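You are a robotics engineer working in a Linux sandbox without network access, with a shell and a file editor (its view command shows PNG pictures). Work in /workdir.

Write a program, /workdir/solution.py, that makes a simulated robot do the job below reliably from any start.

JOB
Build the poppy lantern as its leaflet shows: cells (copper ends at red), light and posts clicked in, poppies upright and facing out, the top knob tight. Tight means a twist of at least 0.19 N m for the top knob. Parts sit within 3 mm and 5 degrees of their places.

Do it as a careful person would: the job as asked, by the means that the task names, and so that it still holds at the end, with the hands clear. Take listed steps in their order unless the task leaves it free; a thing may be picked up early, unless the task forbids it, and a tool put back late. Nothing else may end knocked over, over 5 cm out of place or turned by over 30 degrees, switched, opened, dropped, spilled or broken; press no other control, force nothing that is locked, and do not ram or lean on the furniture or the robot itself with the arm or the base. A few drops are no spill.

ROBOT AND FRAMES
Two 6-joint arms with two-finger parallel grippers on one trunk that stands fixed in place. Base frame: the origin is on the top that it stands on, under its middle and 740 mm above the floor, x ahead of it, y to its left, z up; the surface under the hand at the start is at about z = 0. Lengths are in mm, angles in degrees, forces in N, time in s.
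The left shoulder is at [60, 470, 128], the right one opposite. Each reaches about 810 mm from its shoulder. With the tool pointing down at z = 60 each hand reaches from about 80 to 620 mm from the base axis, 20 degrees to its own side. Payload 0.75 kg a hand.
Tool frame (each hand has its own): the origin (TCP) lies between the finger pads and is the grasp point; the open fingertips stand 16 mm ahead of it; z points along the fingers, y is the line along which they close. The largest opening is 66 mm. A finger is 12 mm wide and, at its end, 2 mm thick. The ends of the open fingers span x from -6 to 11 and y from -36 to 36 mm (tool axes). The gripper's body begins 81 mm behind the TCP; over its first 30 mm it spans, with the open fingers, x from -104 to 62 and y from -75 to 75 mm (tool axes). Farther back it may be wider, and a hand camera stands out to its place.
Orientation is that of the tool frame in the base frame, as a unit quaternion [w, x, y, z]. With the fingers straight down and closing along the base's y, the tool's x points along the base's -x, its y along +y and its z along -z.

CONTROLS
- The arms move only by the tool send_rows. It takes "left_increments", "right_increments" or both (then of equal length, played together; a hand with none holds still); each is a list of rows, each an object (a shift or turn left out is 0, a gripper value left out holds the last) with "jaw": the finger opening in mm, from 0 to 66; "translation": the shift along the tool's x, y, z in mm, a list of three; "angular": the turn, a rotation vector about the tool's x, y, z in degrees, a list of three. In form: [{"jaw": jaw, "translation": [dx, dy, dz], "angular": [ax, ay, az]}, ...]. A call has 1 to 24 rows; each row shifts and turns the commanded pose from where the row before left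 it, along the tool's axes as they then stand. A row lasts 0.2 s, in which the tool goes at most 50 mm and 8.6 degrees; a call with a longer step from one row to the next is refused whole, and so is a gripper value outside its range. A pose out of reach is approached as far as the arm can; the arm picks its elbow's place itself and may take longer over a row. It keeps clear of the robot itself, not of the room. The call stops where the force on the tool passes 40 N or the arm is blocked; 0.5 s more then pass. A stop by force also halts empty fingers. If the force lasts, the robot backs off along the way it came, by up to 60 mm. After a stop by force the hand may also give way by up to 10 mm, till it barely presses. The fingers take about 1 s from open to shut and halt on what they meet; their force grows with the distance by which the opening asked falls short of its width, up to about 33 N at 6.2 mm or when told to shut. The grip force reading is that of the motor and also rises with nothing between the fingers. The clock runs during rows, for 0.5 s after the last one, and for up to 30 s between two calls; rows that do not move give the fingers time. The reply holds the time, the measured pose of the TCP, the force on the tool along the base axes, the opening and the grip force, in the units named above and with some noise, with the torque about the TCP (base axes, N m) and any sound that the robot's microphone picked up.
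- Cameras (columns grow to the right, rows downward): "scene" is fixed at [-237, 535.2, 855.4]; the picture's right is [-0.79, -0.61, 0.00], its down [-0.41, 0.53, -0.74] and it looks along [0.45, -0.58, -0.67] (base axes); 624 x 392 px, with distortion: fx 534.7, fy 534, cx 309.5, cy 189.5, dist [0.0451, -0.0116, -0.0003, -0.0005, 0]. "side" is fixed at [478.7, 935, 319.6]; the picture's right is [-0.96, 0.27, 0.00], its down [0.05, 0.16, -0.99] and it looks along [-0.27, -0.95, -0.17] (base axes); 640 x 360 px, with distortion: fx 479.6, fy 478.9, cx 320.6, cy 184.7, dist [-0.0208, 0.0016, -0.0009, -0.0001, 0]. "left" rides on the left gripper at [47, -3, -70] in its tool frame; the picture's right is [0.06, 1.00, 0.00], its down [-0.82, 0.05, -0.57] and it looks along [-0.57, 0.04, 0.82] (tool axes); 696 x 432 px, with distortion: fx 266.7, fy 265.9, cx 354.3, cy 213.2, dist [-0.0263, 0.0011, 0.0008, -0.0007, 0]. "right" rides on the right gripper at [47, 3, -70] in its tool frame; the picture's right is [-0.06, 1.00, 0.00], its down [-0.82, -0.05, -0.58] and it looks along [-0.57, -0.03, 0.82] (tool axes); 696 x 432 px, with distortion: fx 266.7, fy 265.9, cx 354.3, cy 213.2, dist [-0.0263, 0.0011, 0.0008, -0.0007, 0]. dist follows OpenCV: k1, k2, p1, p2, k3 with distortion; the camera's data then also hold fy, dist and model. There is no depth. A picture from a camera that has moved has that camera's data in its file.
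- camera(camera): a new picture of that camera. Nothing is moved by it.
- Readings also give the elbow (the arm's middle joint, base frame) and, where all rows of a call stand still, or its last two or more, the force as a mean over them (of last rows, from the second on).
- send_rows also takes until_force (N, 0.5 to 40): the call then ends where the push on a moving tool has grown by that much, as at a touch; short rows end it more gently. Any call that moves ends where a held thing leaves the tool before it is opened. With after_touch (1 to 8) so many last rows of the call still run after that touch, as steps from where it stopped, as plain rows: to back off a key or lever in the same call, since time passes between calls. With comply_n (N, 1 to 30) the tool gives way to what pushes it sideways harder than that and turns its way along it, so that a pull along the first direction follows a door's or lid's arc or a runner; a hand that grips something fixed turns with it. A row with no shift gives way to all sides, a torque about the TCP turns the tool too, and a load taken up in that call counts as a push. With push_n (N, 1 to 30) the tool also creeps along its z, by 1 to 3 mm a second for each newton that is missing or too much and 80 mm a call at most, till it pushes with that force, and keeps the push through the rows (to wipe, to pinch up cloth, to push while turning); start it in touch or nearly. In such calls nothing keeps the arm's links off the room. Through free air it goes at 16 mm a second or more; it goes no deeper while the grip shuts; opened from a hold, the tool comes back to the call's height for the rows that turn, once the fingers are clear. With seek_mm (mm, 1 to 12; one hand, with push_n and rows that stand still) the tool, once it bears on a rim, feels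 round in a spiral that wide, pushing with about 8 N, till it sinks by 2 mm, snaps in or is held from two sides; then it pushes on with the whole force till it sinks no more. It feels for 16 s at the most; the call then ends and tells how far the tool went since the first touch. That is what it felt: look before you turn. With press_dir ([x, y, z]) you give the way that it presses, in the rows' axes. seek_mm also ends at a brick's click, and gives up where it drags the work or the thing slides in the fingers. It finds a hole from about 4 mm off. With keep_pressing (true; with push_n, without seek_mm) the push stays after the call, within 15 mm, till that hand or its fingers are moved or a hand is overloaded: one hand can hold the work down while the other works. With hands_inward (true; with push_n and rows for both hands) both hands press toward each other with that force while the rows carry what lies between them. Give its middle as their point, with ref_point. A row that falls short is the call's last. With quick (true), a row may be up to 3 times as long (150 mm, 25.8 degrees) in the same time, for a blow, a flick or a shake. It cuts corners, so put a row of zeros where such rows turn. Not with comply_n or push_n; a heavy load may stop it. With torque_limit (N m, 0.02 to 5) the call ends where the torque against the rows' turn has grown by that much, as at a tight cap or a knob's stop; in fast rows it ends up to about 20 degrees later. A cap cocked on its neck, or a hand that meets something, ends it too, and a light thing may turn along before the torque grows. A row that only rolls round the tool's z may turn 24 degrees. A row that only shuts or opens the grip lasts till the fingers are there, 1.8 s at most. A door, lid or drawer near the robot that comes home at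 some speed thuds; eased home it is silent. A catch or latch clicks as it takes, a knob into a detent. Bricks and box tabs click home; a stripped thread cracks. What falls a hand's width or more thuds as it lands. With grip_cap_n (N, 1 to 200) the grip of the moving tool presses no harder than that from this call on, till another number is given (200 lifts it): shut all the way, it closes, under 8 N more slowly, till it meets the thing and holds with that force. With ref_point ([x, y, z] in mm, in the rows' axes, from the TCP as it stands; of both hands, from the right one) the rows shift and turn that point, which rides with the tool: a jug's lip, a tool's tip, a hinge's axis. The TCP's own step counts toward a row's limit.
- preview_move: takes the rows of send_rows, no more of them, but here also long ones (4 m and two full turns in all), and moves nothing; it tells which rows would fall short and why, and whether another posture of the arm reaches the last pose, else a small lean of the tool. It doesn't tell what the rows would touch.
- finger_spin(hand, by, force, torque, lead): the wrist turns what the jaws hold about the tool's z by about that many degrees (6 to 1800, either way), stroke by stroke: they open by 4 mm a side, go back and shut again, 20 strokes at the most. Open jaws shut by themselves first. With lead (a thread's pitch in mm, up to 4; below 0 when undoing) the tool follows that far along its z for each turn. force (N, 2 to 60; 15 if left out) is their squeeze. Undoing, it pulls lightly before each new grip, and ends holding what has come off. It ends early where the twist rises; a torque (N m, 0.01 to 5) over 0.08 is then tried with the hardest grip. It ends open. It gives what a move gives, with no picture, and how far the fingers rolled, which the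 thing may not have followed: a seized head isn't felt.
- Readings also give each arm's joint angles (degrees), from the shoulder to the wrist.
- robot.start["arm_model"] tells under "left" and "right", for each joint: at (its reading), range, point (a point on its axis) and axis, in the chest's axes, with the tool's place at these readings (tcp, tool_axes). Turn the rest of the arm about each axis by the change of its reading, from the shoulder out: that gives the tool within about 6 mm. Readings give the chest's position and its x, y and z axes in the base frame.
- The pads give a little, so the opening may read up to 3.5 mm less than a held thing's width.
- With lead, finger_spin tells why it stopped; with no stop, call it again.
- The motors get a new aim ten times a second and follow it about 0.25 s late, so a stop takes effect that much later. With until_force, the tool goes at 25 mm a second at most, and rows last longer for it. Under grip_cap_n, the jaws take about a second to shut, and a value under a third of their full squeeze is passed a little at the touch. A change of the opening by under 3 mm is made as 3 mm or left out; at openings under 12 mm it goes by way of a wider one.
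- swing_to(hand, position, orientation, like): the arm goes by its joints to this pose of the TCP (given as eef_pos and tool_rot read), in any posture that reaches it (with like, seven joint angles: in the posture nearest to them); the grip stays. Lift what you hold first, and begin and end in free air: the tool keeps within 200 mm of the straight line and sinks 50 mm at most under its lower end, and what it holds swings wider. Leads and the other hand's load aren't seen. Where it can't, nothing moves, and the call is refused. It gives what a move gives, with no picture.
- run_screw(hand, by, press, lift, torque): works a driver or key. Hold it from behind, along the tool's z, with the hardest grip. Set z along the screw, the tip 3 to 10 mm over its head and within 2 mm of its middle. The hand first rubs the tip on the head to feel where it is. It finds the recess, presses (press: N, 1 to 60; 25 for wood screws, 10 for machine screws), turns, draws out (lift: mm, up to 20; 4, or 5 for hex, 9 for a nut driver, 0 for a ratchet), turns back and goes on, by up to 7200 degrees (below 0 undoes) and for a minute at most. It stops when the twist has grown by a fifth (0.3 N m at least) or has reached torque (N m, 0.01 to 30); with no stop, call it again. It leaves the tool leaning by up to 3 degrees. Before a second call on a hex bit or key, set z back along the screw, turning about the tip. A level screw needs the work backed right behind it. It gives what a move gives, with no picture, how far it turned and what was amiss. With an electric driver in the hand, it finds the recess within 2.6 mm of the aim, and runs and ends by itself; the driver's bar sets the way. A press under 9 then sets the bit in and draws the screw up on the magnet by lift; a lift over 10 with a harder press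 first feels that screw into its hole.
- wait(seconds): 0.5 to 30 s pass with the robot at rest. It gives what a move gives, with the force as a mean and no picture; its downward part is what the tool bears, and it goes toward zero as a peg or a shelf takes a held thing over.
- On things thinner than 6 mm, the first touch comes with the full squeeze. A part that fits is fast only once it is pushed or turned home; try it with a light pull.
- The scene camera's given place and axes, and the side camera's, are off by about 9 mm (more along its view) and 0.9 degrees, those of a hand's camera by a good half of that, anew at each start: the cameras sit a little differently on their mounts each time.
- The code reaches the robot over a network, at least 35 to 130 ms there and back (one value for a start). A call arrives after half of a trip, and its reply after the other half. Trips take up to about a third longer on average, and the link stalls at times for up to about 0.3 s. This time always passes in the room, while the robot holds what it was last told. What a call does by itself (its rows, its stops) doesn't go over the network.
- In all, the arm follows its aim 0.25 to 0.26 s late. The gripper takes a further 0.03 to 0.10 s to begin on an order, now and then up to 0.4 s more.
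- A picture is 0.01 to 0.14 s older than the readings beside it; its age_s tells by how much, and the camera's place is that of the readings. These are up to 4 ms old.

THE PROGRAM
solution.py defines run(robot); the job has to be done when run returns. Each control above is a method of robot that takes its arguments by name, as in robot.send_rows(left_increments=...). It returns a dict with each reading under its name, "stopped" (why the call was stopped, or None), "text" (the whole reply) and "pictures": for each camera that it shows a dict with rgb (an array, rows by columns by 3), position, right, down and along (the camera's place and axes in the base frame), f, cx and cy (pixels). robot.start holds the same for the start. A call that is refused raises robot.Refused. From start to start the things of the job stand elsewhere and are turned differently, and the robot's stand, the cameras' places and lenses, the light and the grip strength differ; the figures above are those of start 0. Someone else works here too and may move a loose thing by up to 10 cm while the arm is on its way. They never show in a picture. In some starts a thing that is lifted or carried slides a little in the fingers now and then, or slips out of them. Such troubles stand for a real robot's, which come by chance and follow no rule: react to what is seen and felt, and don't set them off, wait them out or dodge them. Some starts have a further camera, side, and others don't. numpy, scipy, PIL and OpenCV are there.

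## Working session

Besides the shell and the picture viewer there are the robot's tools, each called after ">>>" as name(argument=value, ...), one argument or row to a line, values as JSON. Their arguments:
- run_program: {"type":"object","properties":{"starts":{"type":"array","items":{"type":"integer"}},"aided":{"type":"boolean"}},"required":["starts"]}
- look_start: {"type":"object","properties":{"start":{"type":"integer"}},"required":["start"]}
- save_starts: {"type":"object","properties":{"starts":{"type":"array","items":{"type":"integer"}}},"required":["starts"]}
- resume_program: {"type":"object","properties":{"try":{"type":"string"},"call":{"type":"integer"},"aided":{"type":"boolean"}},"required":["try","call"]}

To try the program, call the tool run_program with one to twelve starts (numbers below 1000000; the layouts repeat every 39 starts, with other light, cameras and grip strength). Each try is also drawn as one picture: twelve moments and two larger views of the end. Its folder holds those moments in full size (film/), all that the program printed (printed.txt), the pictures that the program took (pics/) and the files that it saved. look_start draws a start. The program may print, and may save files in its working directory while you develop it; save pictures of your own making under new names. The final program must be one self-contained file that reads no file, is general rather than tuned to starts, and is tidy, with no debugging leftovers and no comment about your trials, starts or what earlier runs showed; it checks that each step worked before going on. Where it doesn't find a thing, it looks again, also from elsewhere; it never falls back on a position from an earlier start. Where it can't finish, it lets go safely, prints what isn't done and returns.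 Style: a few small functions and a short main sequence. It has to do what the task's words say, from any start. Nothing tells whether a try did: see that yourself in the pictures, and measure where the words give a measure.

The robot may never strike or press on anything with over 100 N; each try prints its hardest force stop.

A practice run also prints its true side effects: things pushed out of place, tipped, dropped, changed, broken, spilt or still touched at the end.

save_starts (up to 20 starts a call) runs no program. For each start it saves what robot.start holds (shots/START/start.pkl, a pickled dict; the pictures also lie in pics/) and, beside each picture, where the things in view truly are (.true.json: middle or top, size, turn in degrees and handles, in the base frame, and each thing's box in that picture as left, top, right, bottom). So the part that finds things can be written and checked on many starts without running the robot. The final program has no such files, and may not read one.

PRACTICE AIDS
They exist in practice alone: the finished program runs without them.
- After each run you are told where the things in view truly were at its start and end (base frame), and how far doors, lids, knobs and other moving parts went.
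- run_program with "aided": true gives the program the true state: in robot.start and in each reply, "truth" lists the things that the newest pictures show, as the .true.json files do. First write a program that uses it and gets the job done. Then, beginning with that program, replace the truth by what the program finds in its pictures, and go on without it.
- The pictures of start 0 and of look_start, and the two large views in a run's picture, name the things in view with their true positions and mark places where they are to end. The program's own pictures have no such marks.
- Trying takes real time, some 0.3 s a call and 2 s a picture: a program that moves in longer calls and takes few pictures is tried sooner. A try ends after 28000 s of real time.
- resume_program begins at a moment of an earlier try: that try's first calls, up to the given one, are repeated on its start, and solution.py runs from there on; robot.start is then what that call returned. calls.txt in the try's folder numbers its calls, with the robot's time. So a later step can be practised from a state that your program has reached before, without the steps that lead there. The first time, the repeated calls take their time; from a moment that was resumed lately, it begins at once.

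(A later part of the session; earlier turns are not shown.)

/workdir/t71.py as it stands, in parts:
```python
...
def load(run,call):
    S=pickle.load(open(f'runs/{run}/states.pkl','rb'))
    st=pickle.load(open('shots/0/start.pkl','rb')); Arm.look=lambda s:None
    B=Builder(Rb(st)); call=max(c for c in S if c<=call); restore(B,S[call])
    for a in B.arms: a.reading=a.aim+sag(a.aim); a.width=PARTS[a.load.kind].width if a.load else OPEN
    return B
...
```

>>> run_program(
  starts=[234,235,236,237,238,239,240,241,242,243],
)

```text
start 234: the program ran to its end; ended at 1616 s after 859 calls; force stops 0; side effects: none; picture: runs/057_start234/film.png
truly, at the start (base frame, mm): lantern base middle [229.0, -102.0, 21.0], turned -97.0 degrees; poppy pane middle [135.0, 119.0, 52.0], turned -124.0 degrees; poppy pane middle [165.0, 98.0, 52.0], turned -124.0 degrees; poppy pane middle [199.0, 75.0, 52.0], turned -124.0 degrees; poppy pane middle [229.0, 55.0, 52.0], turned -124.0 degrees; top frame middle [373.0, -337.0, 24.0], turned -166.0 degrees; lantern roof middle [395.0, -104.0, 19.0], turned -91.0 degrees; lantern cell middle [90.0, -111.0, 7.0], turned 85.0 degrees; lantern cell middle [129.0, -312.0, 13.0], turned 145.0 degrees; light stick middle [408.0, -213.0, 10.0], turned -140.0 degrees; grooved post middle [238.0, -260.0, 65.0], turned -90.0 degrees; grooved post middle [238.0, -299.0, 65.0], turned -90.0 degrees; grooved post middle [237.0, -338.0, 65.0], turned -90.0 degrees; grooved post middle [237.0, -377.0, 65.0], turned -90.0 degrees; top knob middle [374.0, 98.0, 15.0], turned 141.0 degrees; panel rack middle [182.0, 87.0, 10.0], turned -124.0 degrees
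truly, at the end (base frame, mm): lantern base middle [230.0, -99.0, 21.0], turned -98.0 degrees; poppy pane middle [275.0, -106.0, 74.0], turned 82.0 degrees; poppy pane middle [184.0, -93.0, 74.0], turned -98.0 degrees; poppy pane middle [236.0, -54.0, 74.0], turned 172.0 degrees; poppy pane middle [223.0, -145.0, 74.0], turned -8.0 degrees; top frame middle [229.0, -99.0, 146.0], turned -98.0 degrees; lantern roof middle [229.0, -99.0, 145.0], turned -99.0 degrees; lantern cell middle [255.0, -103.0, 37.0], turned -98.0 degrees; lantern cell middle [204.0, -96.0, 37.0], turned -97.0 degrees; light stick middle [230.0, -99.0, 52.0], turned -8.0 degrees; grooved post middle [269.0, -151.0, 73.0], turned -98.0 degrees; grooved post middle [281.0, -60.0, 73.0], turned -98.0 degrees; grooved post middle [178.0, -138.0, 73.0], turned -98.0 degrees; grooved post middle [190.0, -47.0, 73.0], turned -8.0 degrees; top knob middle [229.0, -99.0, 178.0], turned 111.0 degrees; motor driver middle [276.0, 415.0, 22.0], turned -90.0 degrees
Done: the lantern is built.

start 235: the program ran to its end; ended at 1523 s after 810 calls; force stops 0; side effects: none; picture: runs/057_start235/film.png
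truly, at the start (base frame, mm): lantern base middle [248.0, -205.0, 21.0], turned -88.0 degrees; poppy pane middle [157.0, -9.0, 52.0], turned -87.0 degrees; poppy pane middle [193.0, -7.0, 52.0], turned -87.0 degrees; poppy pane middle [234.0, -5.0, 52.0], turned -87.0 degrees; poppy pane middle [269.0, -3.0, 52.0], turned -87.0 degrees; top frame middle [396.0, -416.0, 24.0], turned -80.0 degrees; lantern roof middle [396.0, -212.0, 19.0], turned -97.0 degrees; lantern cell middle [40.0, -177.0, 7.0], turned 107.0 degrees; lantern cell middle [238.0, -348.0, 17.0], turned -87.0 degrees; light stick middle [137.0, -132.0, 10.0], turned 48.0 degrees; grooved post middle [285.0, -323.0, 65.0], turned -87.0 degrees; grooved post middle [287.0, -362.0, 65.0], turned -87.0 degrees; grooved post middle [288.0, -401.0, 65.0], turned -87.0 degrees; grooved post middle [290.0, -440.0, 65.0], turned -87.0 degrees; top knob middle [386.0, -13.0, 15.0], turned -117.0 degrees; fan guard middle [390.0, 450.0, 5.0], turned -90.0 degrees
truly, at the end (base frame, mm): lantern base middle [247.0, -203.0, 21.0], turned -89.0 degrees; poppy pane middle [248.0, -248.0, 74.0], turned 1.0 degrees; poppy pane middle [201.0, -203.0, 74.0], turned -89.0 degrees; poppy pane middle [246.0, -156.0, 74.0], turned -179.0 degrees; poppy pane middle [293.0, -201.0, 74.0], turned 91.0 degrees; top frame middle [247.0, -202.0, 146.0], turned 0.0 degrees; lantern roof middle [247.0, -201.0, 145.0], turned -90.0 degrees; light stick middle [247.0, -203.0, 52.0], turned -179.0 degrees; grooved post middle [294.0, -248.0, 73.0], turned -90.0 degrees; grooved post middle [292.0, -156.0, 73.0], turned -89.0 degrees; grooved post middle [202.0, -249.0, 73.0], turned -90.0 degrees; grooved post middle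 [200.0, -157.0, 73.0], turned 1.0 degrees; top knob middle [247.0, -202.0, 178.0], turned -103.0 degrees; spacer sleeve middle [360.0, 356.0, 26.0], turned 90.0 degrees; motor driver middle [276.0, 315.0, 22.0], turned -90.0 degrees; parts stand middle [235.0, -384.0, 10.0], turned -87.0 degrees
Setback: the right arm could not follow.
Done: the lantern is built.

start 236: the program ran to its end; ended at 1695 s after 878 calls; force stops 0; side effects: none; picture: runs/057_start236/film.png
truly, at the start (base frame, mm): lantern base middle [299.0, -68.0, 21.0], turned -94.0 degrees; poppy pane middle [195.0, 87.0, 52.0], turned -82.0 degrees; poppy pane middle [231.0, 92.0, 52.0], turned -82.0 degrees; poppy pane middle [271.0, 98.0, 52.0], turned -82.0 degrees; poppy pane middle [307.0, 103.0, 52.0], turned -82.0 degrees; top frame middle [442.0, -260.0, 24.0], turned -94.0 degrees; lantern roof middle [448.0, -99.0, 19.0], turned -89.0 degrees; lantern cell middle [184.0, -43.0, 7.0], turned 64.0 degrees; lantern cell middle [293.0, -247.0, 17.0], turned -87.0 degrees; light stick middle [330.0, -421.0, 10.0], turned 43.0 degrees; grooved post middle [339.0, -221.0, 65.0], turned -87.0 degrees; grooved post middle [341.0, -260.0, 65.0], turned -87.0 degrees; grooved post middle [344.0, -299.0, 65.0], turned -87.0 degrees; grooved post middle [346.0, -338.0, 65.0], turned -87.0 degrees; top knob middle [397.0, 76.0, 15.0], turned -146.0 degrees; spacer sleeve middle [410.0, 456.0, 26.0], turned 90.0 degrees
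truly, at the end (base frame, mm): lantern base middle [299.0, -67.0, 21.0], turned -95.0 degrees; poppy pane middle [304.0, -21.0, 74.0], turned 175.0 degrees; poppy pane middle [344.0, -72.0, 74.0], turned 85.0 degrees; poppy pane middle [295.0, -113.0, 74.0], turned -5.0 degrees; poppy pane middle [254.0, -63.0, 74.0], turned -95.0 degrees; top frame middle [299.0, -67.0, 146.0], turned -96.0 degrees; lantern roof middle [298.0, -67.0, 145.0], turned -97.0 degrees; lantern cell middle [325.0, -70.0, 38.0], turned -95.0 degrees; lantern cell middle [273.0, -65.0, 37.0], turned -95.0 degrees; light stick middle [299.0, -67.0, 52.0], turned 174.0 degrees; grooved post middle [349.0, -26.0, 73.0], turned -6.0 degrees; grooved post middle [341.0, -117.0, 73.0], turned -95.0 degrees; grooved post middle [249.0, -109.0, 73.0], turned -95.0 degrees; grooved post middle [258.0, -17.0, 73.0], turned -6.0 degrees; top knob middle [299.0, -67.0, 178.0], turned 109.0 degrees; motor driver middle [326.0, 415.0, 22.0], turned -90.0 degrees
Setback: the knob is not where it was.
Done: the lantern is built.

start 237: the program ran to its end; ended at 1445 s after 758 calls; force stops 0; side effects: none; picture: runs/057_start237/film.png
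truly, at the start (base frame, mm): lantern base middle [190.0, -141.0, 21.0], turned 101.0 degrees; poppy pane middle [216.0, 54.0, 52.0], turned -105.0 degrees; poppy pane middle [251.0, 44.0, 52.0], turned -105.0 degrees; poppy pane middle [290.0, 33.0, 52.0], turned -105.0 degrees; poppy pane middle [325.0, 23.0, 52.0], turned -105.0 degrees; top frame middle [391.0, -300.0, 24.0], turned -86.0 degrees; lantern roof middle [346.0, -133.0, 19.0], turned -86.0 degrees; lantern cell middle [58.0, -264.0, 7.0], turned -33.0 degrees; lantern cell middle [243.0, -282.0, 17.0], turned -93.0 degrees; light stick middle [433.0, -436.0, 10.0], turned 36.0 degrees; grooved post middle [292.0, -261.0, 65.0], turned -93.0 degrees; grooved post middle [290.0, -300.0, 65.0], turned -93.0 degrees; grooved post middle [287.0, -339.0, 65.0], turned -93.0 degrees; grooved post middle [285.0, -378.0, 65.0], turned -93.0 degrees; top knob middle [430.0, -33.0, 15.0], turned -107.0 degrees; spacer sleeve middle [360.0, 406.0, 26.0], turned 90.0 degrees
truly, at the end (base frame, mm): lantern base middle [190.0, -142.0, 21.0], turned 101.0 degrees; poppy pane middle [182.0, -96.0, 74.0], turned -169.0 degrees; poppy pane middle [199.0, -187.0, 74.0], turned 11.0 degrees; poppy pane middle [145.0, -150.0, 74.0], turned -79.0 degrees; poppy pane middle [235.0, -133.0, 74.0], turned 101.0 degrees; top frame middle [190.0, -142.0, 146.0], turned -80.0 degrees; lantern roof middle [190.0, -142.0, 145.0], turned -80.0 degrees; lantern cell middle [165.0, -147.0, 38.0], turned 100.0 degrees; lantern cell middle [216.0, -137.0, 37.0], turned 101.0 degrees; light stick middle [190.0, -142.0, 52.0], turned -169.0 degrees; grooved post middle [244.0, -179.0, 73.0], turned -79.0 degrees; grooved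 post middle [227.0, -88.0, 73.0], turned -79.0 degrees; grooved post middle [154.0, -196.0, 73.0], turned -79.0 degrees; grooved post middle [136.0, -106.0, 73.0], turned -79.0 degrees; top knob middle [190.0, -142.0, 178.0], turned -91.0 degrees; spacer sleeve middle [360.0, 406.0, 26.0], turned 90.0 degrees
Done: the lantern is built.

start 238: the program ran to its end; ended at 1422 s after 765 calls; force stops 0; side effects: none; picture: runs/057_start238/film.png
truly, at the start (base frame, mm): lantern base middle [265.0, -119.0, 21.0], turned -78.0 degrees; poppy pane middle [163.0, 39.0, 52.0], turned -93.0 degrees; poppy pane middle [199.0, 37.0, 52.0], turned -93.0 degrees; poppy pane middle [240.0, 35.0, 52.0], turned -93.0 degrees; poppy pane middle [276.0, 32.0, 52.0], turned -93.0 degrees; top frame middle [443.0, -377.0, 24.0], turned 96.0 degrees; lantern roof middle [444.0, -135.0, 19.0], turned -83.0 degrees; lantern cell middle [126.0, -249.0, 7.0], turned -162.0 degrees; lantern cell middle [266.0, -235.0, 13.0], turned 65.0 degrees; light stick middle [415.0, -263.0, 10.0], turned 25.0 degrees; grooved post middle [328.0, -244.0, 65.0], turned -93.0 degrees; grooved post middle [326.0, -283.0, 65.0], turned -93.0 degrees; grooved post middle [324.0, -322.0, 65.0], turned -93.0 degrees; grooved post middle [322.0, -361.0, 65.0], turned -93.0 degrees; top knob middle [441.0, 27.0, 15.0], turned -46.0 degrees; spacer sleeve middle [410.0, 406.0, 26.0], turned 90.0 degrees
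truly, at the end (base frame, mm): lantern base middle [265.0, -118.0, 21.0], turned -78.0 degrees; poppy pane middle [220.0, -128.0, 74.0], turned -78.0 degrees; poppy pane middle [310.0, -108.0, 74.0], turned 102.0 degrees; poppy pane middle [256.0, -73.0, 74.0], turned -168.0 degrees; poppy pane middle [275.0, -163.0, 74.0], turned 12.0 degrees; top frame middle [265.0, -118.0, 146.0], turned 101.0 degrees; lantern roof middle [265.0, -118.0, 145.0], turned -79.0 degrees; lantern cell middle [240.0, -123.0, 37.0], turned -78.0 degrees; lantern cell middle [291.0, -113.0, 37.0], turned -78.0 degrees; light stick middle [265.0, -118.0, 52.0], turned -166.0 degrees; grooved post middle [301.0, -64.0, 73.0], turned 12.0 degrees; grooved post middle [230.0, -173.0, 73.0], turned -79.0 degrees; grooved post middle [320.0, -154.0, 73.0], turned -168.0 degrees; grooved post middle [211.0, -83.0, 73.0], turned -79.0 degrees; top knob middle [265.0, -118.0, 178.0], turned -50.0 degrees; motor driver middle [326.0, 365.0, 22.0], turned -90.0 degrees
Done: the lantern is built.

start 239: the program ran to its end; ended at 1538 s after 813 calls; force stops 0; side effects: none; picture: runs/057_start239/film.png
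truly, at the start (base frame, mm): lantern base middle [157.0, -31.0, 21.0], turned -113.0 degrees; poppy pane middle [166.0, 133.0, 52.0], turned -76.0 degrees; poppy pane middle [201.0, 142.0, 52.0], turned -76.0 degrees; poppy pane middle [241.0, 152.0, 52.0], turned -76.0 degrees; poppy pane middle [276.0, 161.0, 52.0], turned -76.0 degrees; top frame middle [438.0, -201.0, 24.0], turned -97.0 degrees; lantern roof middle [389.0, -21.0, 19.0], turned -105.0 degrees; lantern cell middle [182.0, -215.0, 7.0], turned -117.0 degrees; lantern cell middle [212.0, -151.0, 10.0], turned 151.0 degrees; light stick middle [404.0, -367.0, 10.0], turned -71.0 degrees; grooved post middle [340.0, -161.0, 65.0], turned -93.0 degrees; grooved post middle [338.0, -200.0, 65.0], turned -93.0 degrees; grooved post middle [336.0, -239.0, 65.0], turned -93.0 degrees; grooved post middle [334.0, -278.0, 65.0], turned -93.0 degrees; top knob middle [374.0, 126.0, 15.0], turned 167.0 degrees; parts stand middle [292.0, -217.0, 10.0], turned -93.0 degrees
truly, at the end (base frame, mm): lantern base middle [157.0, -30.0, 21.0], turned -113.0 degrees; poppy pane middle [139.0, -72.0, 74.0], turned -23.0 degrees; poppy pane middle [115.0, -13.0, 74.0], turned -113.0 degrees; poppy pane middle [200.0, -49.0, 74.0], turned 67.0 degrees; poppy pane middle [175.0, 12.0, 74.0], turned 157.0 degrees; top frame middle [157.0, -30.0, 146.0], turned -24.0 degrees; lantern roof middle [157.0, -29.0, 145.0], turned -114.0 degrees; lantern cell middle [181.0, -40.0, 37.0], turned -114.0 degrees; grooved post middle [97.0, -54.0, 73.0], turned -113.0 degrees; grooved post middle [133.0, 30.0, 73.0], turned -114.0 degrees; grooved post middle [181.0, -90.0, 73.0], turned -113.0 degrees; grooved post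 middle [217.0, -6.0, 73.0], turned -113.0 degrees; top knob middle [157.0, -30.0, 178.0], turned 94.0 degrees; motor driver middle [326.0, 385.0, 22.0], turned -90.0 degrees; heater relay middle [280.0, 385.0, 20.0], turned -90.0 degrees; motor driver middle [326.0, 425.0, 22.0], turned -90.0 degrees
Done: the lantern is built.

start 240: the program ran to its end; ended at 1653 s after 835 calls; force stops 0; side effects: none; picture: runs/057_start240/film.png
truly, at the start (base frame, mm): lantern base middle [165.0, -10.0, 21.0], turned 180.0 degrees; poppy pane middle [139.0, 127.0, 52.0], turned -90.0 degrees; poppy pane middle [175.0, 126.0, 52.0], turned -90.0 degrees; poppy pane middle [216.0, 126.0, 52.0], turned -90.0 degrees; poppy pane middle [252.0, 126.0, 52.0], turned -90.0 degrees; top frame middle [393.0, -248.0, 24.0], turned -93.0 degrees; lantern roof middle [354.0, -41.0, 19.0], turned -69.0 degrees; lantern cell middle [201.0, -186.0, 17.0], turned -99.0 degrees; lantern cell middle [244.0, -193.0, 17.0], turned -99.0 degrees; light stick middle [167.0, -136.0, 13.0], turned -142.0 degrees; grooved post middle [295.0, -177.0, 65.0], turned -99.0 degrees; grooved post middle [289.0, -216.0, 65.0], turned -99.0 degrees; grooved post middle [283.0, -254.0, 65.0], turned -99.0 degrees; grooved post middle [276.0, -293.0, 65.0], turned -99.0 degrees; top knob middle [303.0, 108.0, 15.0], turned 134.0 degrees; lantern leaflet middle [573.0, -12.0, 133.0], turned -90.0 degrees
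truly, at the end (base frame, mm): lantern base middle [165.0, -9.0, 21.0], turned 179.0 degrees; poppy pane middle [119.0, -9.0, 74.0], turned -91.0 degrees; poppy pane middle [164.0, -55.0, 74.0], turned -1.0 degrees; poppy pane middle [166.0, 36.0, 74.0], turned 179.0 degrees; poppy pane middle [211.0, -11.0, 74.0], turned 89.0 degrees; top frame middle [165.0, -9.0, 146.0], turned -92.0 degrees; lantern roof middle [165.0, -9.0, 145.0], turned -92.0 degrees; lantern cell middle [164.0, -35.0, 37.0], turned 179.0 degrees; lantern cell middle [165.0, 17.0, 37.0], turned 179.0 degrees; light stick middle [165.0, -9.0, 52.0], turned -92.0 degrees; grooved post middle [210.0, -56.0, 73.0], turned -91.0 degrees; grooved post middle [211.0, 36.0, 73.0], turned -91.0 degrees; grooved post middle [118.0, -55.0, 73.0], turned -90.0 degrees; grooved post middle [119.0, 37.0, 73.0], turned -91.0 degrees; top knob middle [165.0, -9.0, 178.0], turned 72.0 degrees; motor driver middle [276.0, 465.0, 22.0], turned -90.0 degrees
Setback: the top frame is not where it was.
Done: the lantern is built.

start 241: the program ran to its end; ended at 1476 s after 774 calls; force stops 0; side effects: none; picture: runs/057_start241/film.png
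truly, at the start (base frame, mm): lantern base middle [289.0, -79.0, 21.0], turned -102.0 degrees; poppy pane middle [206.0, 89.0, 52.0], turned -62.0 degrees; poppy pane middle [238.0, 106.0, 52.0], turned -62.0 degrees; poppy pane middle [274.0, 125.0, 52.0], turned -62.0 degrees; poppy pane middle [306.0, 141.0, 52.0], turned -62.0 degrees; top frame middle [413.0, -294.0, 24.0], turned 99.0 degrees; lantern roof middle [445.0, -115.0, 19.0], turned -90.0 degrees; lantern cell middle [140.0, -89.0, 7.0], turned 0.0 degrees; lantern cell middle [248.0, -211.0, 17.0], turned -93.0 degrees; light stick middle [260.0, -376.0, 10.0], turned 103.0 degrees; grooved post middle [297.0, -191.0, 65.0], turned -93.0 degrees; grooved post middle [295.0, -230.0, 65.0], turned -93.0 degrees; grooved post middle [293.0, -269.0, 65.0], turned -93.0 degrees; grooved post middle [291.0, -307.0, 65.0], turned -93.0 degrees; top knob middle [446.0, 0.0, 15.0], turned 113.0 degrees; panel rack middle [256.0, 115.0, 10.0], turned -62.0 degrees
truly, at the end (base frame, mm): lantern base middle [290.0, -78.0, 21.0], turned -103.0 degrees; poppy pane middle [334.0, -88.0, 74.0], turned 77.0 degrees; poppy pane middle [280.0, -122.0, 74.0], turned -13.0 degrees; poppy pane middle [245.0, -68.0, 74.0], turned -103.0 degrees; poppy pane middle [300.0, -33.0, 74.0], turned 167.0 degrees; top frame middle [290.0, -78.0, 146.0], turned 167.0 degrees; lantern roof middle [289.0, -77.0, 145.0], turned -104.0 degrees; lantern cell middle [315.0, -84.0, 37.0], turned -103.0 degrees; lantern cell middle [265.0, -72.0, 37.0], turned -102.0 degrees; light stick middle [290.0, -78.0, 52.0], turned 167.0 degrees; grooved post middle [324.0, -133.0, 73.0], turned -103.0 degrees; grooved post middle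 [345.0, -43.0, 73.0], turned -102.0 degrees; grooved post middle [235.0, -113.0, 73.0], turned -103.0 degrees; grooved post middle [255.0, -23.0, 73.0], turned -12.0 degrees; top knob middle [290.0, -78.0, 178.0], turned 107.0 degrees; motor driver middle [326.0, 295.0, 22.0], turned -90.0 degrees
Done: the lantern is built.

start 242: the program ran to its end; ended at 1881 s after 881 calls; force stops 0; side effects: none; picture: runs/057_start242/film.png
truly, at the start (base frame, mm): lantern base middle [124.0, -138.0, 21.0], turned -61.0 degrees; poppy pane middle [148.0, 29.0, 52.0], turned -80.0 degrees; poppy pane middle [184.0, 35.0, 52.0], turned -80.0 degrees; poppy pane middle [224.0, 42.0, 52.0], turned -80.0 degrees; poppy pane middle [259.0, 48.0, 52.0], turned -80.0 degrees; top frame middle [401.0, -332.0, 24.0], turned 93.0 degrees; lantern roof middle [381.0, -154.0, 19.0], turned 11.0 degrees; lantern cell middle [114.0, -293.0, 7.0], turned 77.0 degrees; lantern cell middle [240.0, -285.0, 17.0], turned -87.0 degrees; light stick middle [-8.0, -322.0, 10.0], turned -164.0 degrees; grooved post middle [287.0, -259.0, 65.0], turned -87.0 degrees; grooved post middle [289.0, -298.0, 65.0], turned -87.0 degrees; grooved post middle [291.0, -337.0, 65.0], turned -87.0 degrees; grooved post middle [294.0, -376.0, 65.0], turned -87.0 degrees; top knob middle [343.0, -23.0, 15.0], turned 160.0 degrees; spacer sleeve middle [360.0, 406.0, 26.0], turned 90.0 degrees
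truly, at the end (base frame, mm): lantern base middle [124.0, -137.0, 21.0], turned -61.0 degrees; poppy pane middle [102.0, -96.0, 74.0], turned -151.0 degrees; poppy pane middle [83.0, -158.0, 74.0], turned -61.0 degrees; poppy pane middle [164.0, -114.0, 74.0], turned 119.0 degrees; poppy pane middle [146.0, -176.0, 74.0], turned 29.0 degrees; top frame middle [124.0, -137.0, 146.0], turned 118.0 degrees; lantern roof middle [124.0, -137.0, 145.0], turned 27.0 degrees; lantern cell middle [146.0, -124.0, 37.0], turned -62.0 degrees; lantern cell middle [101.0, -149.0, 37.0], turned -61.0 degrees; light stick middle [124.0, -137.0, 52.0], turned -62.0 degrees; grooved post middle [61.0, -119.0, 73.0], turned -61.0 degrees; grooved post middle [142.0, -74.0, 73.0], turned -62.0 degrees; grooved post middle [105.0, -199.0, 73.0], turned -62.0 degrees; grooved post middle [186.0, -155.0, 73.0], turned -62.0 degrees; top knob middle [124.0, -137.0, 178.0], turned -168.0 degrees; spacer sleeve middle [360.0, 406.0, 26.0], turned 90.0 degrees
Setback: the light stick is not where it was.
Done: the lantern is built.

start 243: the program ran to its end; ended at 2076 s after 973 calls; force stops 0; side effects: none; picture: runs/057_start243/film.png
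truly, at the start (base frame, mm): lantern base middle [234.0, -90.0, 21.0], turned -118.0 degrees; poppy pane middle [307.0, 78.0, 52.0], turned -62.0 degrees; poppy pane middle [339.0, 95.0, 52.0], turned -62.0 degrees; poppy pane middle [375.0, 114.0, 52.0], turned -62.0 degrees; poppy pane middle [407.0, 131.0, 52.0], turned -62.0 degrees; top frame middle [477.0, -361.0, 24.0], turned 162.0 degrees; lantern roof middle [445.0, -115.0, 19.0], turned -90.0 degrees; lantern cell middle [115.0, -216.0, 7.0], turned -20.0 degrees; lantern cell middle [292.0, -241.0, 17.0], turned -82.0 degrees; light stick middle [165.0, -293.0, 10.0], turned -157.0 degrees; grooved post middle [337.0, -211.0, 65.0], turned -82.0 degrees; grooved post middle [342.0, -250.0, 65.0], turned -82.0 degrees; grooved post middle [347.0, -288.0, 65.0], turned -82.0 degrees; grooved post middle [352.0, -327.0, 65.0], turned -82.0 degrees; top knob middle [482.0, -17.0, 15.0], turned -176.0 degrees; spacer sleeve middle [410.0, 456.0, 26.0], turned 90.0 degrees
truly, at the end (base frame, mm): lantern base middle [180.0, -120.0, 21.0], turned -113.0 degrees; poppy pane middle [222.0, -137.0, 74.0], turned 67.0 degrees; poppy pane middle [198.0, -77.0, 74.0], turned 157.0 degrees; poppy pane middle [162.0, -162.0, 74.0], turned -23.0 degrees; poppy pane middle [138.0, -102.0, 74.0], turned -113.0 degrees; top frame middle [180.0, -120.0, 146.0], turned -114.0 degrees; lantern roof middle [180.0, -120.0, 145.0], turned -114.0 degrees; lantern cell middle [156.0, -109.0, 37.0], turned -113.0 degrees; light stick middle [180.0, -120.0, 52.0], turned 157.0 degrees; grooved post middle [156.0, -59.0, 73.0], turned -23.0 degrees; grooved post middle [120.0, -144.0, 73.0], turned -113.0 degrees; grooved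 post middle [240.0, -95.0, 73.0], turned -23.0 degrees; grooved post middle [204.0, -180.0, 73.0], turned -23.0 degrees; top knob middle [180.0, -120.0, 178.0], turned -133.0 degrees; motor driver middle [326.0, 415.0, 22.0], turned -90.0 degrees; motor driver middle [326.0, 375.0, 22.0], turned -90.0 degrees
Setback: the base is not where it was.
Setback: the right arm could not follow.
Done: the lantern is built.
```

```bash
cd /workdir; ls runs/057_start243 | head -20; cat runs/057_start243/printed.txt; cat tl.py; ls runs/057_start243/film
```

```text
calls.txt
film
film.png
pics
printed.txt
solution.py
Setback: the base is not where it was.
Setback: the right arm could not follow.
Done: the lantern is built.
import sys,glob,os,json
r=sys.argv[1]; calls=[l.split() for l in open(f'runs/{r}/calls.txt')]
pics=sorted((os.path.basename(p) for p in glob.glob(f'runs/{r}/pics/*.png')), key=lambda p:int(p.split('_')[0]))
cams=[c for c in calls if c[3]=='camera']; pics=pics[len(pics)-len(cams):]; name={c[0]:p[:-4] for c,p in zip(cams,pics)}
a,b=float(sys.argv[2]),float(sys.argv[3]); out=[]; n=0; t0=0
for c in calls:
    t=float(c[1])
    if a<=t<=b:
        if c[3]=='send_rows': out.append('%.1f'%(t-t0))
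        else: out.append('[%s %d %s]'%(c[0],t,name.get(c[0],c[3][:4])) if c[3]!='preview_move' else 'P')
    t0=t
print(' '.join(out))
00_0s.png
01_48s.png
02_95s.png
03_183s.png
04_324s.png
05_501s.png
06_689s.png
07_947s.png
08_1169s.png
09_1442s.png
10_1693s.png
11_2076s.png
```

View /workdir/runs/057_start243/film.png

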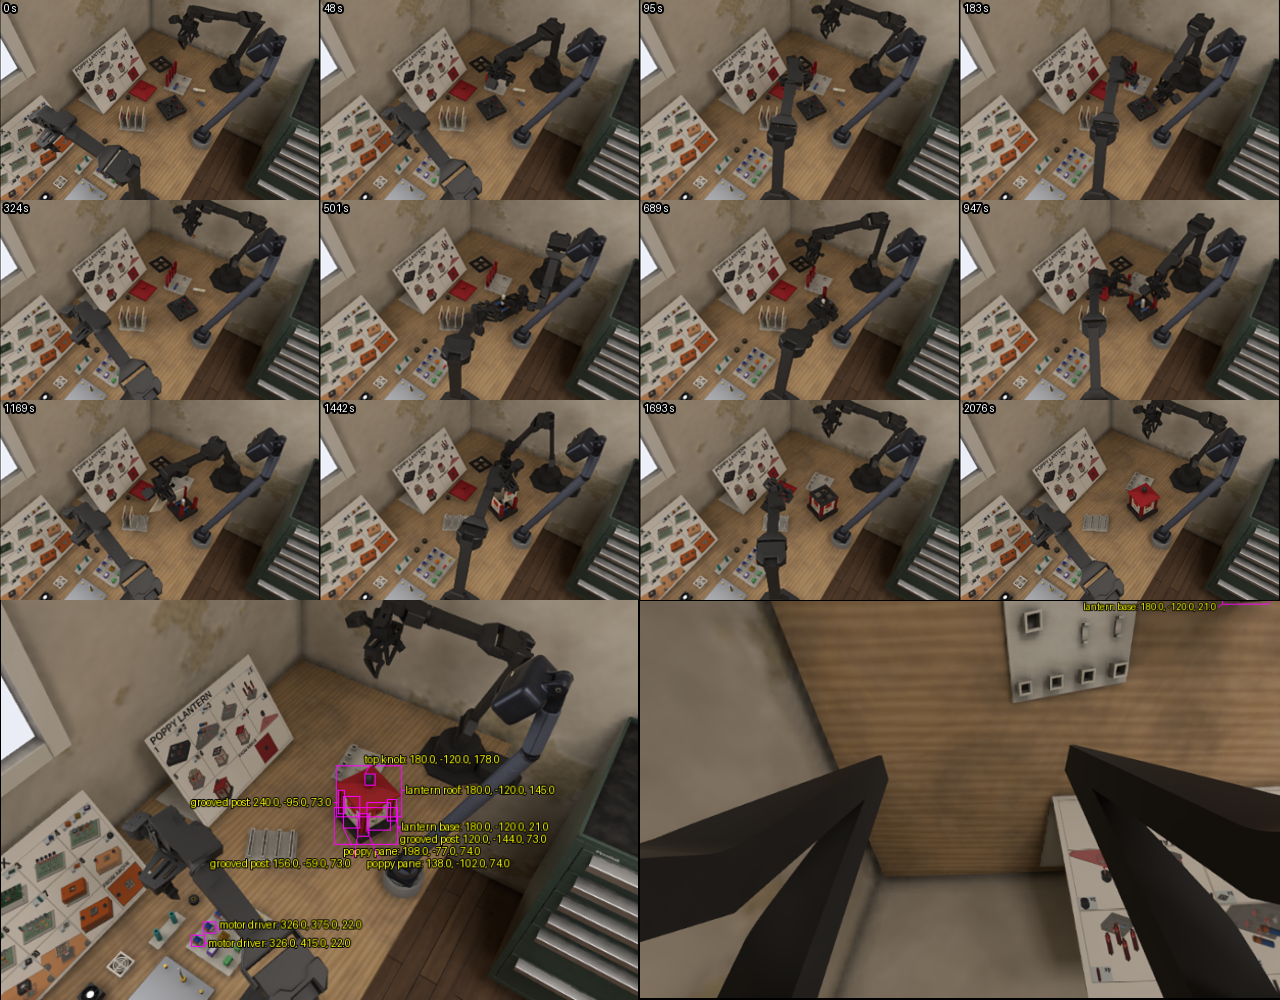

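```bash
cd /workdir; python tl.py 057_start243 120 345; cat mont.py
```

```text
4.1 [61 121 078_left] 2.8 [63 124 081_left] 3.6 [65 128 083_left] 3.3 [67 131 086_left] 32.1 5.4 1.7 P [72 171 092_right] 1.8 2.6 2.7 [76 178 097_right] 1.9 2.2 2.1 [80 184 102_right] 4.6 4.5 P 6.9 5.0 [86 206 110_left] [87 206 111_right] [88 215 wait] 1.3 [90 218 wait] 1.2 3.9 5.5 4.6 1.2 1.3 3.3 [98 239 124_right] 2.3 [100 241 126_right] 2.5 [102 244 128_right] 4.7 [104 249 131_right] 3.3 [106 252 133_right] 5.6 5.5 1.0 [110 264 138_right] 5.7 5.0 1.3 3.4 [115 280 144_left] 2.3 [117 282 146_left] 1.8 [119 284 148_left] 8.3 [121 293 150_left] 31.0 3.6 P 6.5 5.5 1.1 [128 341 158_left] [129 341 159_right]
import sys
from PIL import Image, ImageDraw
# usage: mont.py out cols scale rot files...
out,cols,scale,rot=sys.argv[1],int(sys.argv[2]),float(sys.argv[3]),int(sys.argv[4])
ims=[]
for f in sys.argv[5:]:
    im=Image.open(f).convert('RGB').rotate(rot)
    im=im.resize((int(im.width*scale),int(im.height*scale)),Image.LANCZOS)
    ImageDraw.Draw(im).text((3,3),f.split('/')[-1],fill=(255,255,0))
    ims.append(im)
w=max(i.width for i in ims);h=max(i.height for i in ims)
W=Image.new('RGB',(w*cols,h*((len(ims)+cols-1)//cols)))
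for i,im in enumerate(ims): W.paste(im,((i%cols)*w,(i//cols)*h))
W.save(out)
```

```bash
cd /workdir; for s in 234 235 236 237 238 239 240 241 242 243; do echo == $s; grep -c . runs/057_start$s/calls.txt; grep -v -E "send_rows *$|camera *$" runs/057_start$s/calls.txt | awk '{ $1="";$2="";$3=""; print }' | sort | uniq -c | sort -rn | head -12; done; head -5 runs/057_start243/calls.txt
```

```text
== 234
859
     36    preview_move
      7    swing_to
      2    wait
== 235
810
     30    preview_move
      6    swing_to
      4    wait
== 236
878
     31    preview_move
      7    swing_to
      4    wait
== 237
758
     29    preview_move
      7    swing_to
      2    wait
== 238
765
     29    preview_move
      7    swing_to
      2    wait
== 239
813
     31    preview_move
      6    swing_to
      2    wait
== 240
835
     30    preview_move
      4    wait
      3    swing_to
== 241
774
     29    preview_move
      2    wait
      2    swing_to
== 242
881
     37    preview_move
     10    swing_to
      4    wait
== 243
973
     35    preview_move
     10    swing_to
      6    wait
1 0.8 s swing_to
2 2.7 s send_rows
3 3.5 s swing_to
4 5.5 s send_rows
5 6.8 s send_rows
```

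```bash
cd /workdir; P=runs/057_start243/pics; python mont.py v/m.png 3 0.62 180 $P/086_left.png $P/092_right.png $P/102_right.png $P/110_left.png $P/111_right.png $P/124_right.png $P/138_right.png $P/144_left.png $P/150_left.png; python mont.py v/m2.png 3 0.68 0 runs/057_start243/film/02_95s.png runs/057_start243/film/03_183s.png runs/057_start243/film/04_324s.png
```

```text
(no output)
```

View /workdir/v/m.png

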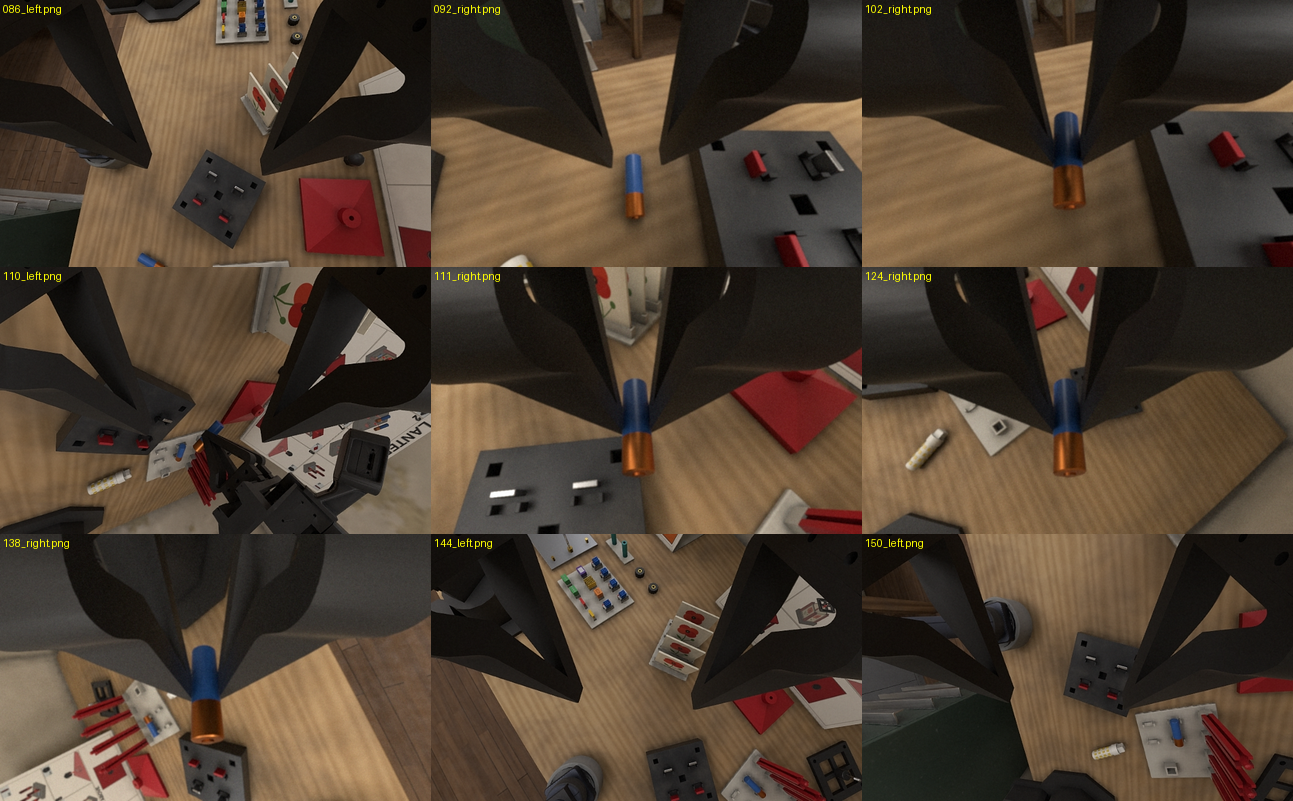

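```bash
cd /workdir; for s in 235 236 240 242 243; do echo == $s; grep wait runs/057_start$s/calls.txt | tr '\n' ';'; echo; done; for s in 235 239 243; do echo == $s; python tl.py 057_start$s 480 800 | tr ' ' '\n' | grep -E "_(left|right)\]" | tr -d ']' | tr '\n' ' '; echo; done
```

```text
== 235
526 1049.0 s wait;530 1054.8 s wait;804 1508.6 s wait;806 1511.6 s wait;
== 236
632 1307.3 s wait;634 1310.1 s wait;872 1680.5 s wait;874 1683.6 s wait;
== 240
528 1134.1 s wait;531 1138.6 s wait;830 1641.9 s wait;832 1644.8 s wait;
== 242
165 369.8 s wait;168 375.3 s wait;875 1865.6 s wait;877 1868.4 s wait;
== 243
88 215.3 s wait;90 218.2 s wait;689 1587.7 s wait;693 1593.2 s wait;967 2060.7 s wait;969 2063.8 s wait;
== 235
276_right 280_right 286_right 292_left 293_right 309_right 314_right 319_right 323_left 324_right 341_right 347_right 352_right 356_left 357_right 383_left 384_right 389_right 392_right 397_right 401_left 402_right 436_left 437_right 
== 239
247_right 251_right 256_right 260_left 261_right 283_right 286_right 291_right 295_left 296_right 322_right 325_right 330_right 337_left 338_right 358_right 362_right 367_right 372_left 373_right 394_right 398_right 403_right 409_left 410_right 
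== 243
241_left 243_right 264_right 268_right 274_right 280_left 281_right 306_left 307_right 331_right 336_right 341_right 349_left 350_right 375_right 378_right 383_right 
```

```bash
cd /workdir; python tl.py 057_start235 1000 1100; echo; python tl.py 057_start236 1240 1400; echo; python tl.py 057_start240 1090 1240; echo; python tl.py 057_start242 320 470; echo; python tl.py 057_start243 1520 1640; python mont.py v/m.png 3 0.62 180 runs/057_start235/pics/{292_left,293_right,324_right}.png runs/057_start239/pics/{295_left,296_right,338_right}.png runs/057_start243/pics/{349_left,350_right,307_right}.png
```

```text
3.6 [497 1000 549_left] [498 1000 550_right] 3.8 2.6 2.6 1.1 1.2 1.2 1.2 1.2 1.2 2.5 2.8 [510 1021 563_left] [511 1021 564_right] 4.0 2.8 P [515 1028 568_right] 1.8 2.6 2.6 2.6 [520 1038 573_right] 2.2 2.0 2.2 [524 1045 577_right] 2.5 [526 1049 wait] 2.0 1.4 [529 1053 swin] [530 1054 wait] 1.6 2.6 5.5 4.5 1.2 1.1 3.5 2.8 [539 1077 593_right] 3.7 [541 1081 595_right] 4.8 [543 1086 597_right] 3.4 [545 1089 599_right] 2.5 [547 1092 601_right] 2.2 [549 1094 603_right]

2.8 2.6 2.6 [597 1247 653_right] 2.2 2.2 2.1 [601 1254 657_right] 3.5 P 5.0 [605 1262 661_left] [606 1263 662_right] 3.2 2.6 2.5 2.6 1.2 1.1 1.2 1.1 1.3 1.1 1.2 1.1 1.2 1.1 1.2 1.2 1.5 2.4 [625 1291 681_left] [626 1291 682_right] 3.7 5.4 3.4 P [631 1304 688_left] [632 1307 wait] 1.3 [634 1310 wait] 1.6 1.2 3.6 3.9 1.2 1.3 2.6 1.7 [643 1327 700_right] 3.0 [645 1330 702_right] 2.6 [647 1333 704_right] 2.0 [649 1335 706_right] 4.0 [651 1339 708_right] 5.5 5.3 1.0 [655 1351 712_right] 5.5 1.1 1.2 5.0 1.6 [661 1365 718_left] 2.5 [663 1367 720_left] 6.4 5.5 0.9 [667 1380 725_left] 5.4 4.6 [670 1390 728_left]

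1.2 1.6 1.7 1.6 1.6 1.7 1.6 1.6 1.7 1.2 1.3 1.2 1.6 2.7 [520 1111 573_right] [521 1111 574_left] 3.7 5.7 5.4 1.0 P [527 1128 581_right] [528 1134 wait] 1.6 1.3 [531 1138 wait] 1.6 1.4 3.3 4.5 1.2 1.2 5.1 1.9 [540 1158 594_right] 3.7 [542 1162 596_right] 4.1 [544 1166 598_right] 2.7 [546 1169 600_right] 6.3 1.8 [549 1177 604_right] 5.6 2.4 [552 1186 607_right] 3.3 1.2 3.9 1.9 [557 1196 612_left] 6.8 5.4 2.6 [561 1211 616_left] 5.5 5.4 2.8 [565 1225 620_left]

2.6 2.6 2.6 2.6 2.6 1.4 1.2 1.3 1.2 1.2 1.2 1.2 1.2 1.2 1.2 2.4 2.8 2.3 4.9 4.4 P [160 360 191_right] 3.7 1.8 P [164 366 195_right] [165 369 wait] 2.5 1.4 [168 375 wait] 1.2 5.4 1.8 1.2 1.2 1.2 3.0 2.2 [177 392 210_right] 2.1 [179 394 212_right] 2.0 [181 396 214_right] 4.2 [183 401 216_right] 6.3 5.4 2.4 [187 415 221_right] 5.5 5.4 3.0 [191 429 225_right] 5.6 3.0 1.2 4.9 [196 444 231_left] 2.1 [198 446 233_left] 5.9 5.4 1.8 [202 459 238_left] 5.5

4.5 P 6.5 2.9 [661 1532 720_left] [662 1532 721_right] 3.3 2.6 2.7 2.6 2.6 1.3 1.2 1.2 6.6 1.6 2.8 [674 1561 swin] [675 1562 734_left] [676 1562 735_right] 3.8 3.6 P [680 1569 739_right] 1.8 2.7 [683 1574 742_right] 2.1 2.1 2.2 [687 1580 746_right] 5.2 [689 1587 wait] 1.6 1.5 [692 1591 swin] [693 1593 wait] 1.3 3.8 4.7 1.2 1.3 2.1 2.0 [701 1609 761_right] 2.1 [703 1611 763_right] 2.9 [705 1614 765_right] 3.4 [707 1618 767_right] 2.1 [709 1620 769_right] 5.5 5.5 2.4 [713 1634 773_right] 5.5
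```

View /workdir/v/m.png

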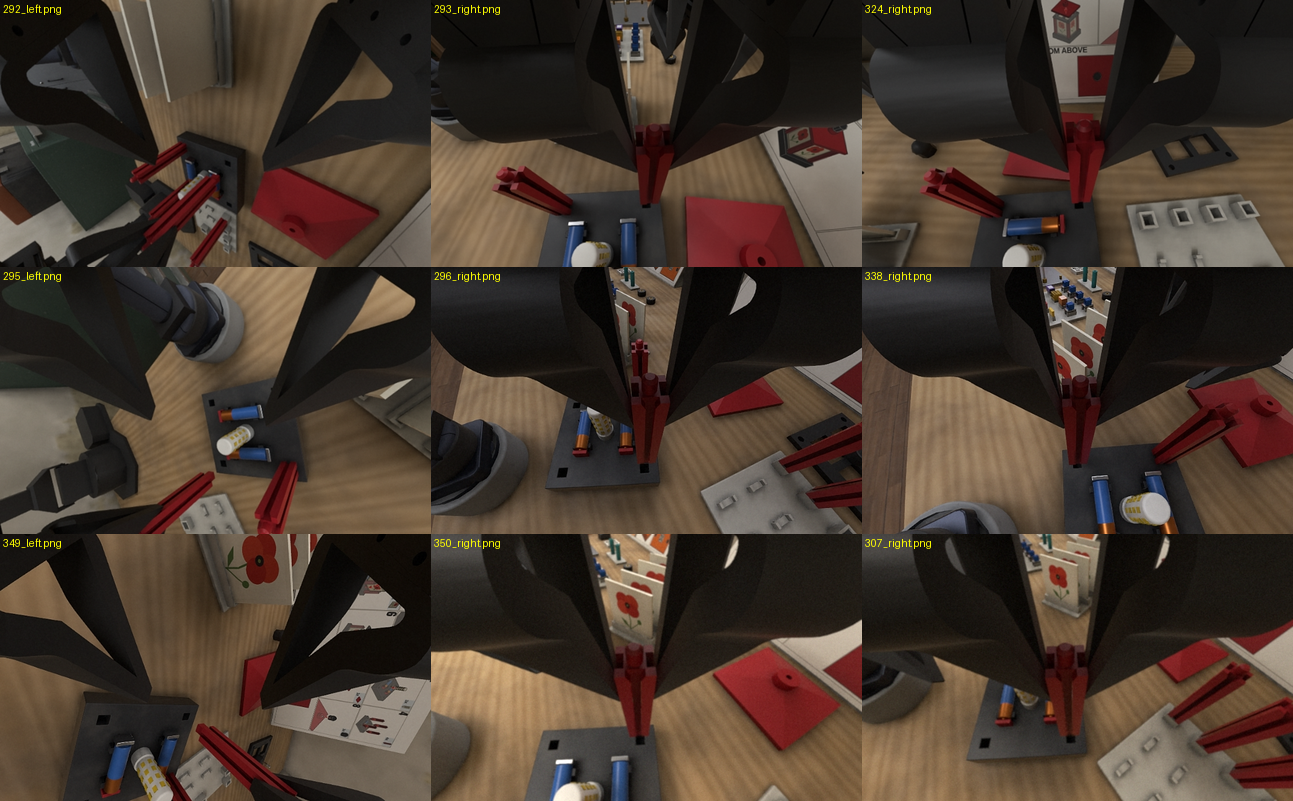

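```bash
cd /workdir; R=runs/057_start; python mont.py v/m.png 3 0.62 180 ${R}235/pics/{573_right,577_right,593_right}.png ${R}243/pics/{742_right,746_right,761_right}.png ${R}236/pics/688_left.png ${R}240/pics/581_right.png ${R}242/pics/195_right.png
```

```text
(no output)
```

View /workdir/v/m.png

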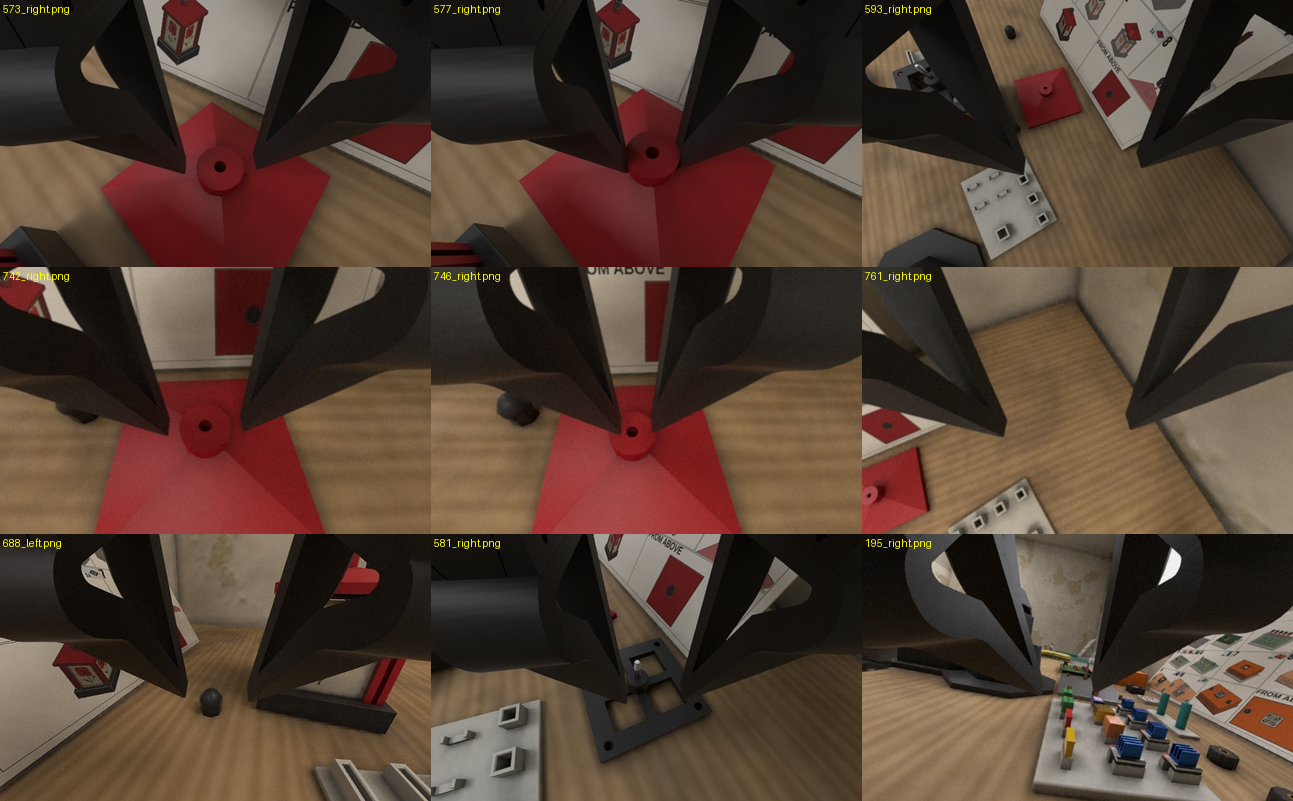

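```bash
cd /workdir; grep -n "could not follow" -B28 -A6 solution.py
```

```text
137-        w, x, y, z = reply[self.hand + '_tool_rot']
138-        R = Rotation.from_quat([x, y, z, w]).as_matrix()
139-        self.reading = inverse(self.hand, pose(R, reply[self.hand + '_eef_pos']))
140-        self.width, self.reply = reply[self.hand + '_width'], reply
141-        self.support, self.torque = reply[self.hand + '_wrist_force'][2], reply[self.hand + '_torque'][2]
142-        self.clicked |= any(sound in reply.get('heard', '') for sound in ('snap', 'click'))
143-
144-    @property
145-    def q(self):
146-        return self.reading + self.offsets
147-
148-    @property
149-    def T(self):
150-        return forward(self.hand, self.q)
151-
152-    def solve(self, T):
153-        """Joint angles for T, or None if they are out of range."""
154-        q = inverse(self.hand, T)
155-        return q if in_range(q) else None
156-
157-    def play(self, rows, **options):
158-        """Sends rows. After a press, a stop or a row that fell short, the robot's aim is no longer known."""
159-        self.note(self.robot.send_rows(**{self.hand + '_increments': rows}, **options))
160-        failed = self.reply['stopped'] or 'short by' in self.reply['text']
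161-        if failed or options:
162-            self.aim, self.adrift = self.reading - sag(self.reading), True
163-        if failed and not options:
164-            self.failures.append(self.T)
165:            raise Trouble(f'the {self.hand} arm could not follow')
166-
167-    def rows(self, path):
168-        """The rows that aim at these joint angles, one each, and the aim that they leave."""
169-        rows, aim = [], self.aim
170-        for q in path:
171-            T = forward(self.hand, aim)
```

```bash
cd /workdir; R=runs/057_start242; ls $R/pics | grep png | sed -n 1,80p | tr '\n' ' '; python - <<'E'
import json
for n in ('191_right','195_right'):
    d=json.load(open(f'runs/057_start242/pics/{n}.json')); print(n,{k:d[k] for k in d if k in('position','along')})
E
python mont.py v/m.png 2 0.9 180 $R/pics/191_right.png $R/pics/195_right.png
```

```text
000_left.png 000_right.png 000_scene.png 000_side.png 010_right.png 012_right.png 014_right.png 017_right.png 021_right.png 023_right.png 026_right.png 028_right.png 031_right.png 033_right.png 036_right.png 040_right.png 043_right.png 045_right.png 052_left.png 054_left.png 058_left.png 064_left.png 066_left.png 069_left.png 073_left.png 076_left.png 078_left.png 081_left.png 083_left.png 091_right.png 093_right.png 095_right.png 098_right.png 104_left.png 106_left.png 111_right.png 115_right.png 120_right.png 126_left.png 127_right.png 150_right.png 155_right.png 159_right.png 163_left.png 164_right.png 191_right.png 195_right.png 210_right.png 212_right.png 214_right.png 216_right.png 221_right.png 225_right.png 231_left.png 233_left.png 238_left.png 242_left.png 248_right.png 255_right.png 259_right.png 264_right.png 268_right.png 273_left.png 274_right.png 280_left.png 281_right.png 300_left.png 301_right.png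 317_left.png 318_right.png 335_right.png 341_right.png 346_right.png 350_left.png 351_right.png 369_right.png 373_right.png 378_right.png 383_left.png 384_right.png 191_right {'position': [167.7, 143.0, 101.1], 'along': [0.1141, 0.9884, -0.1]}
195_right {'position': [166.9, 131.0, 95.4], 'along': [0.0762, 0.9894, -0.124]}
```

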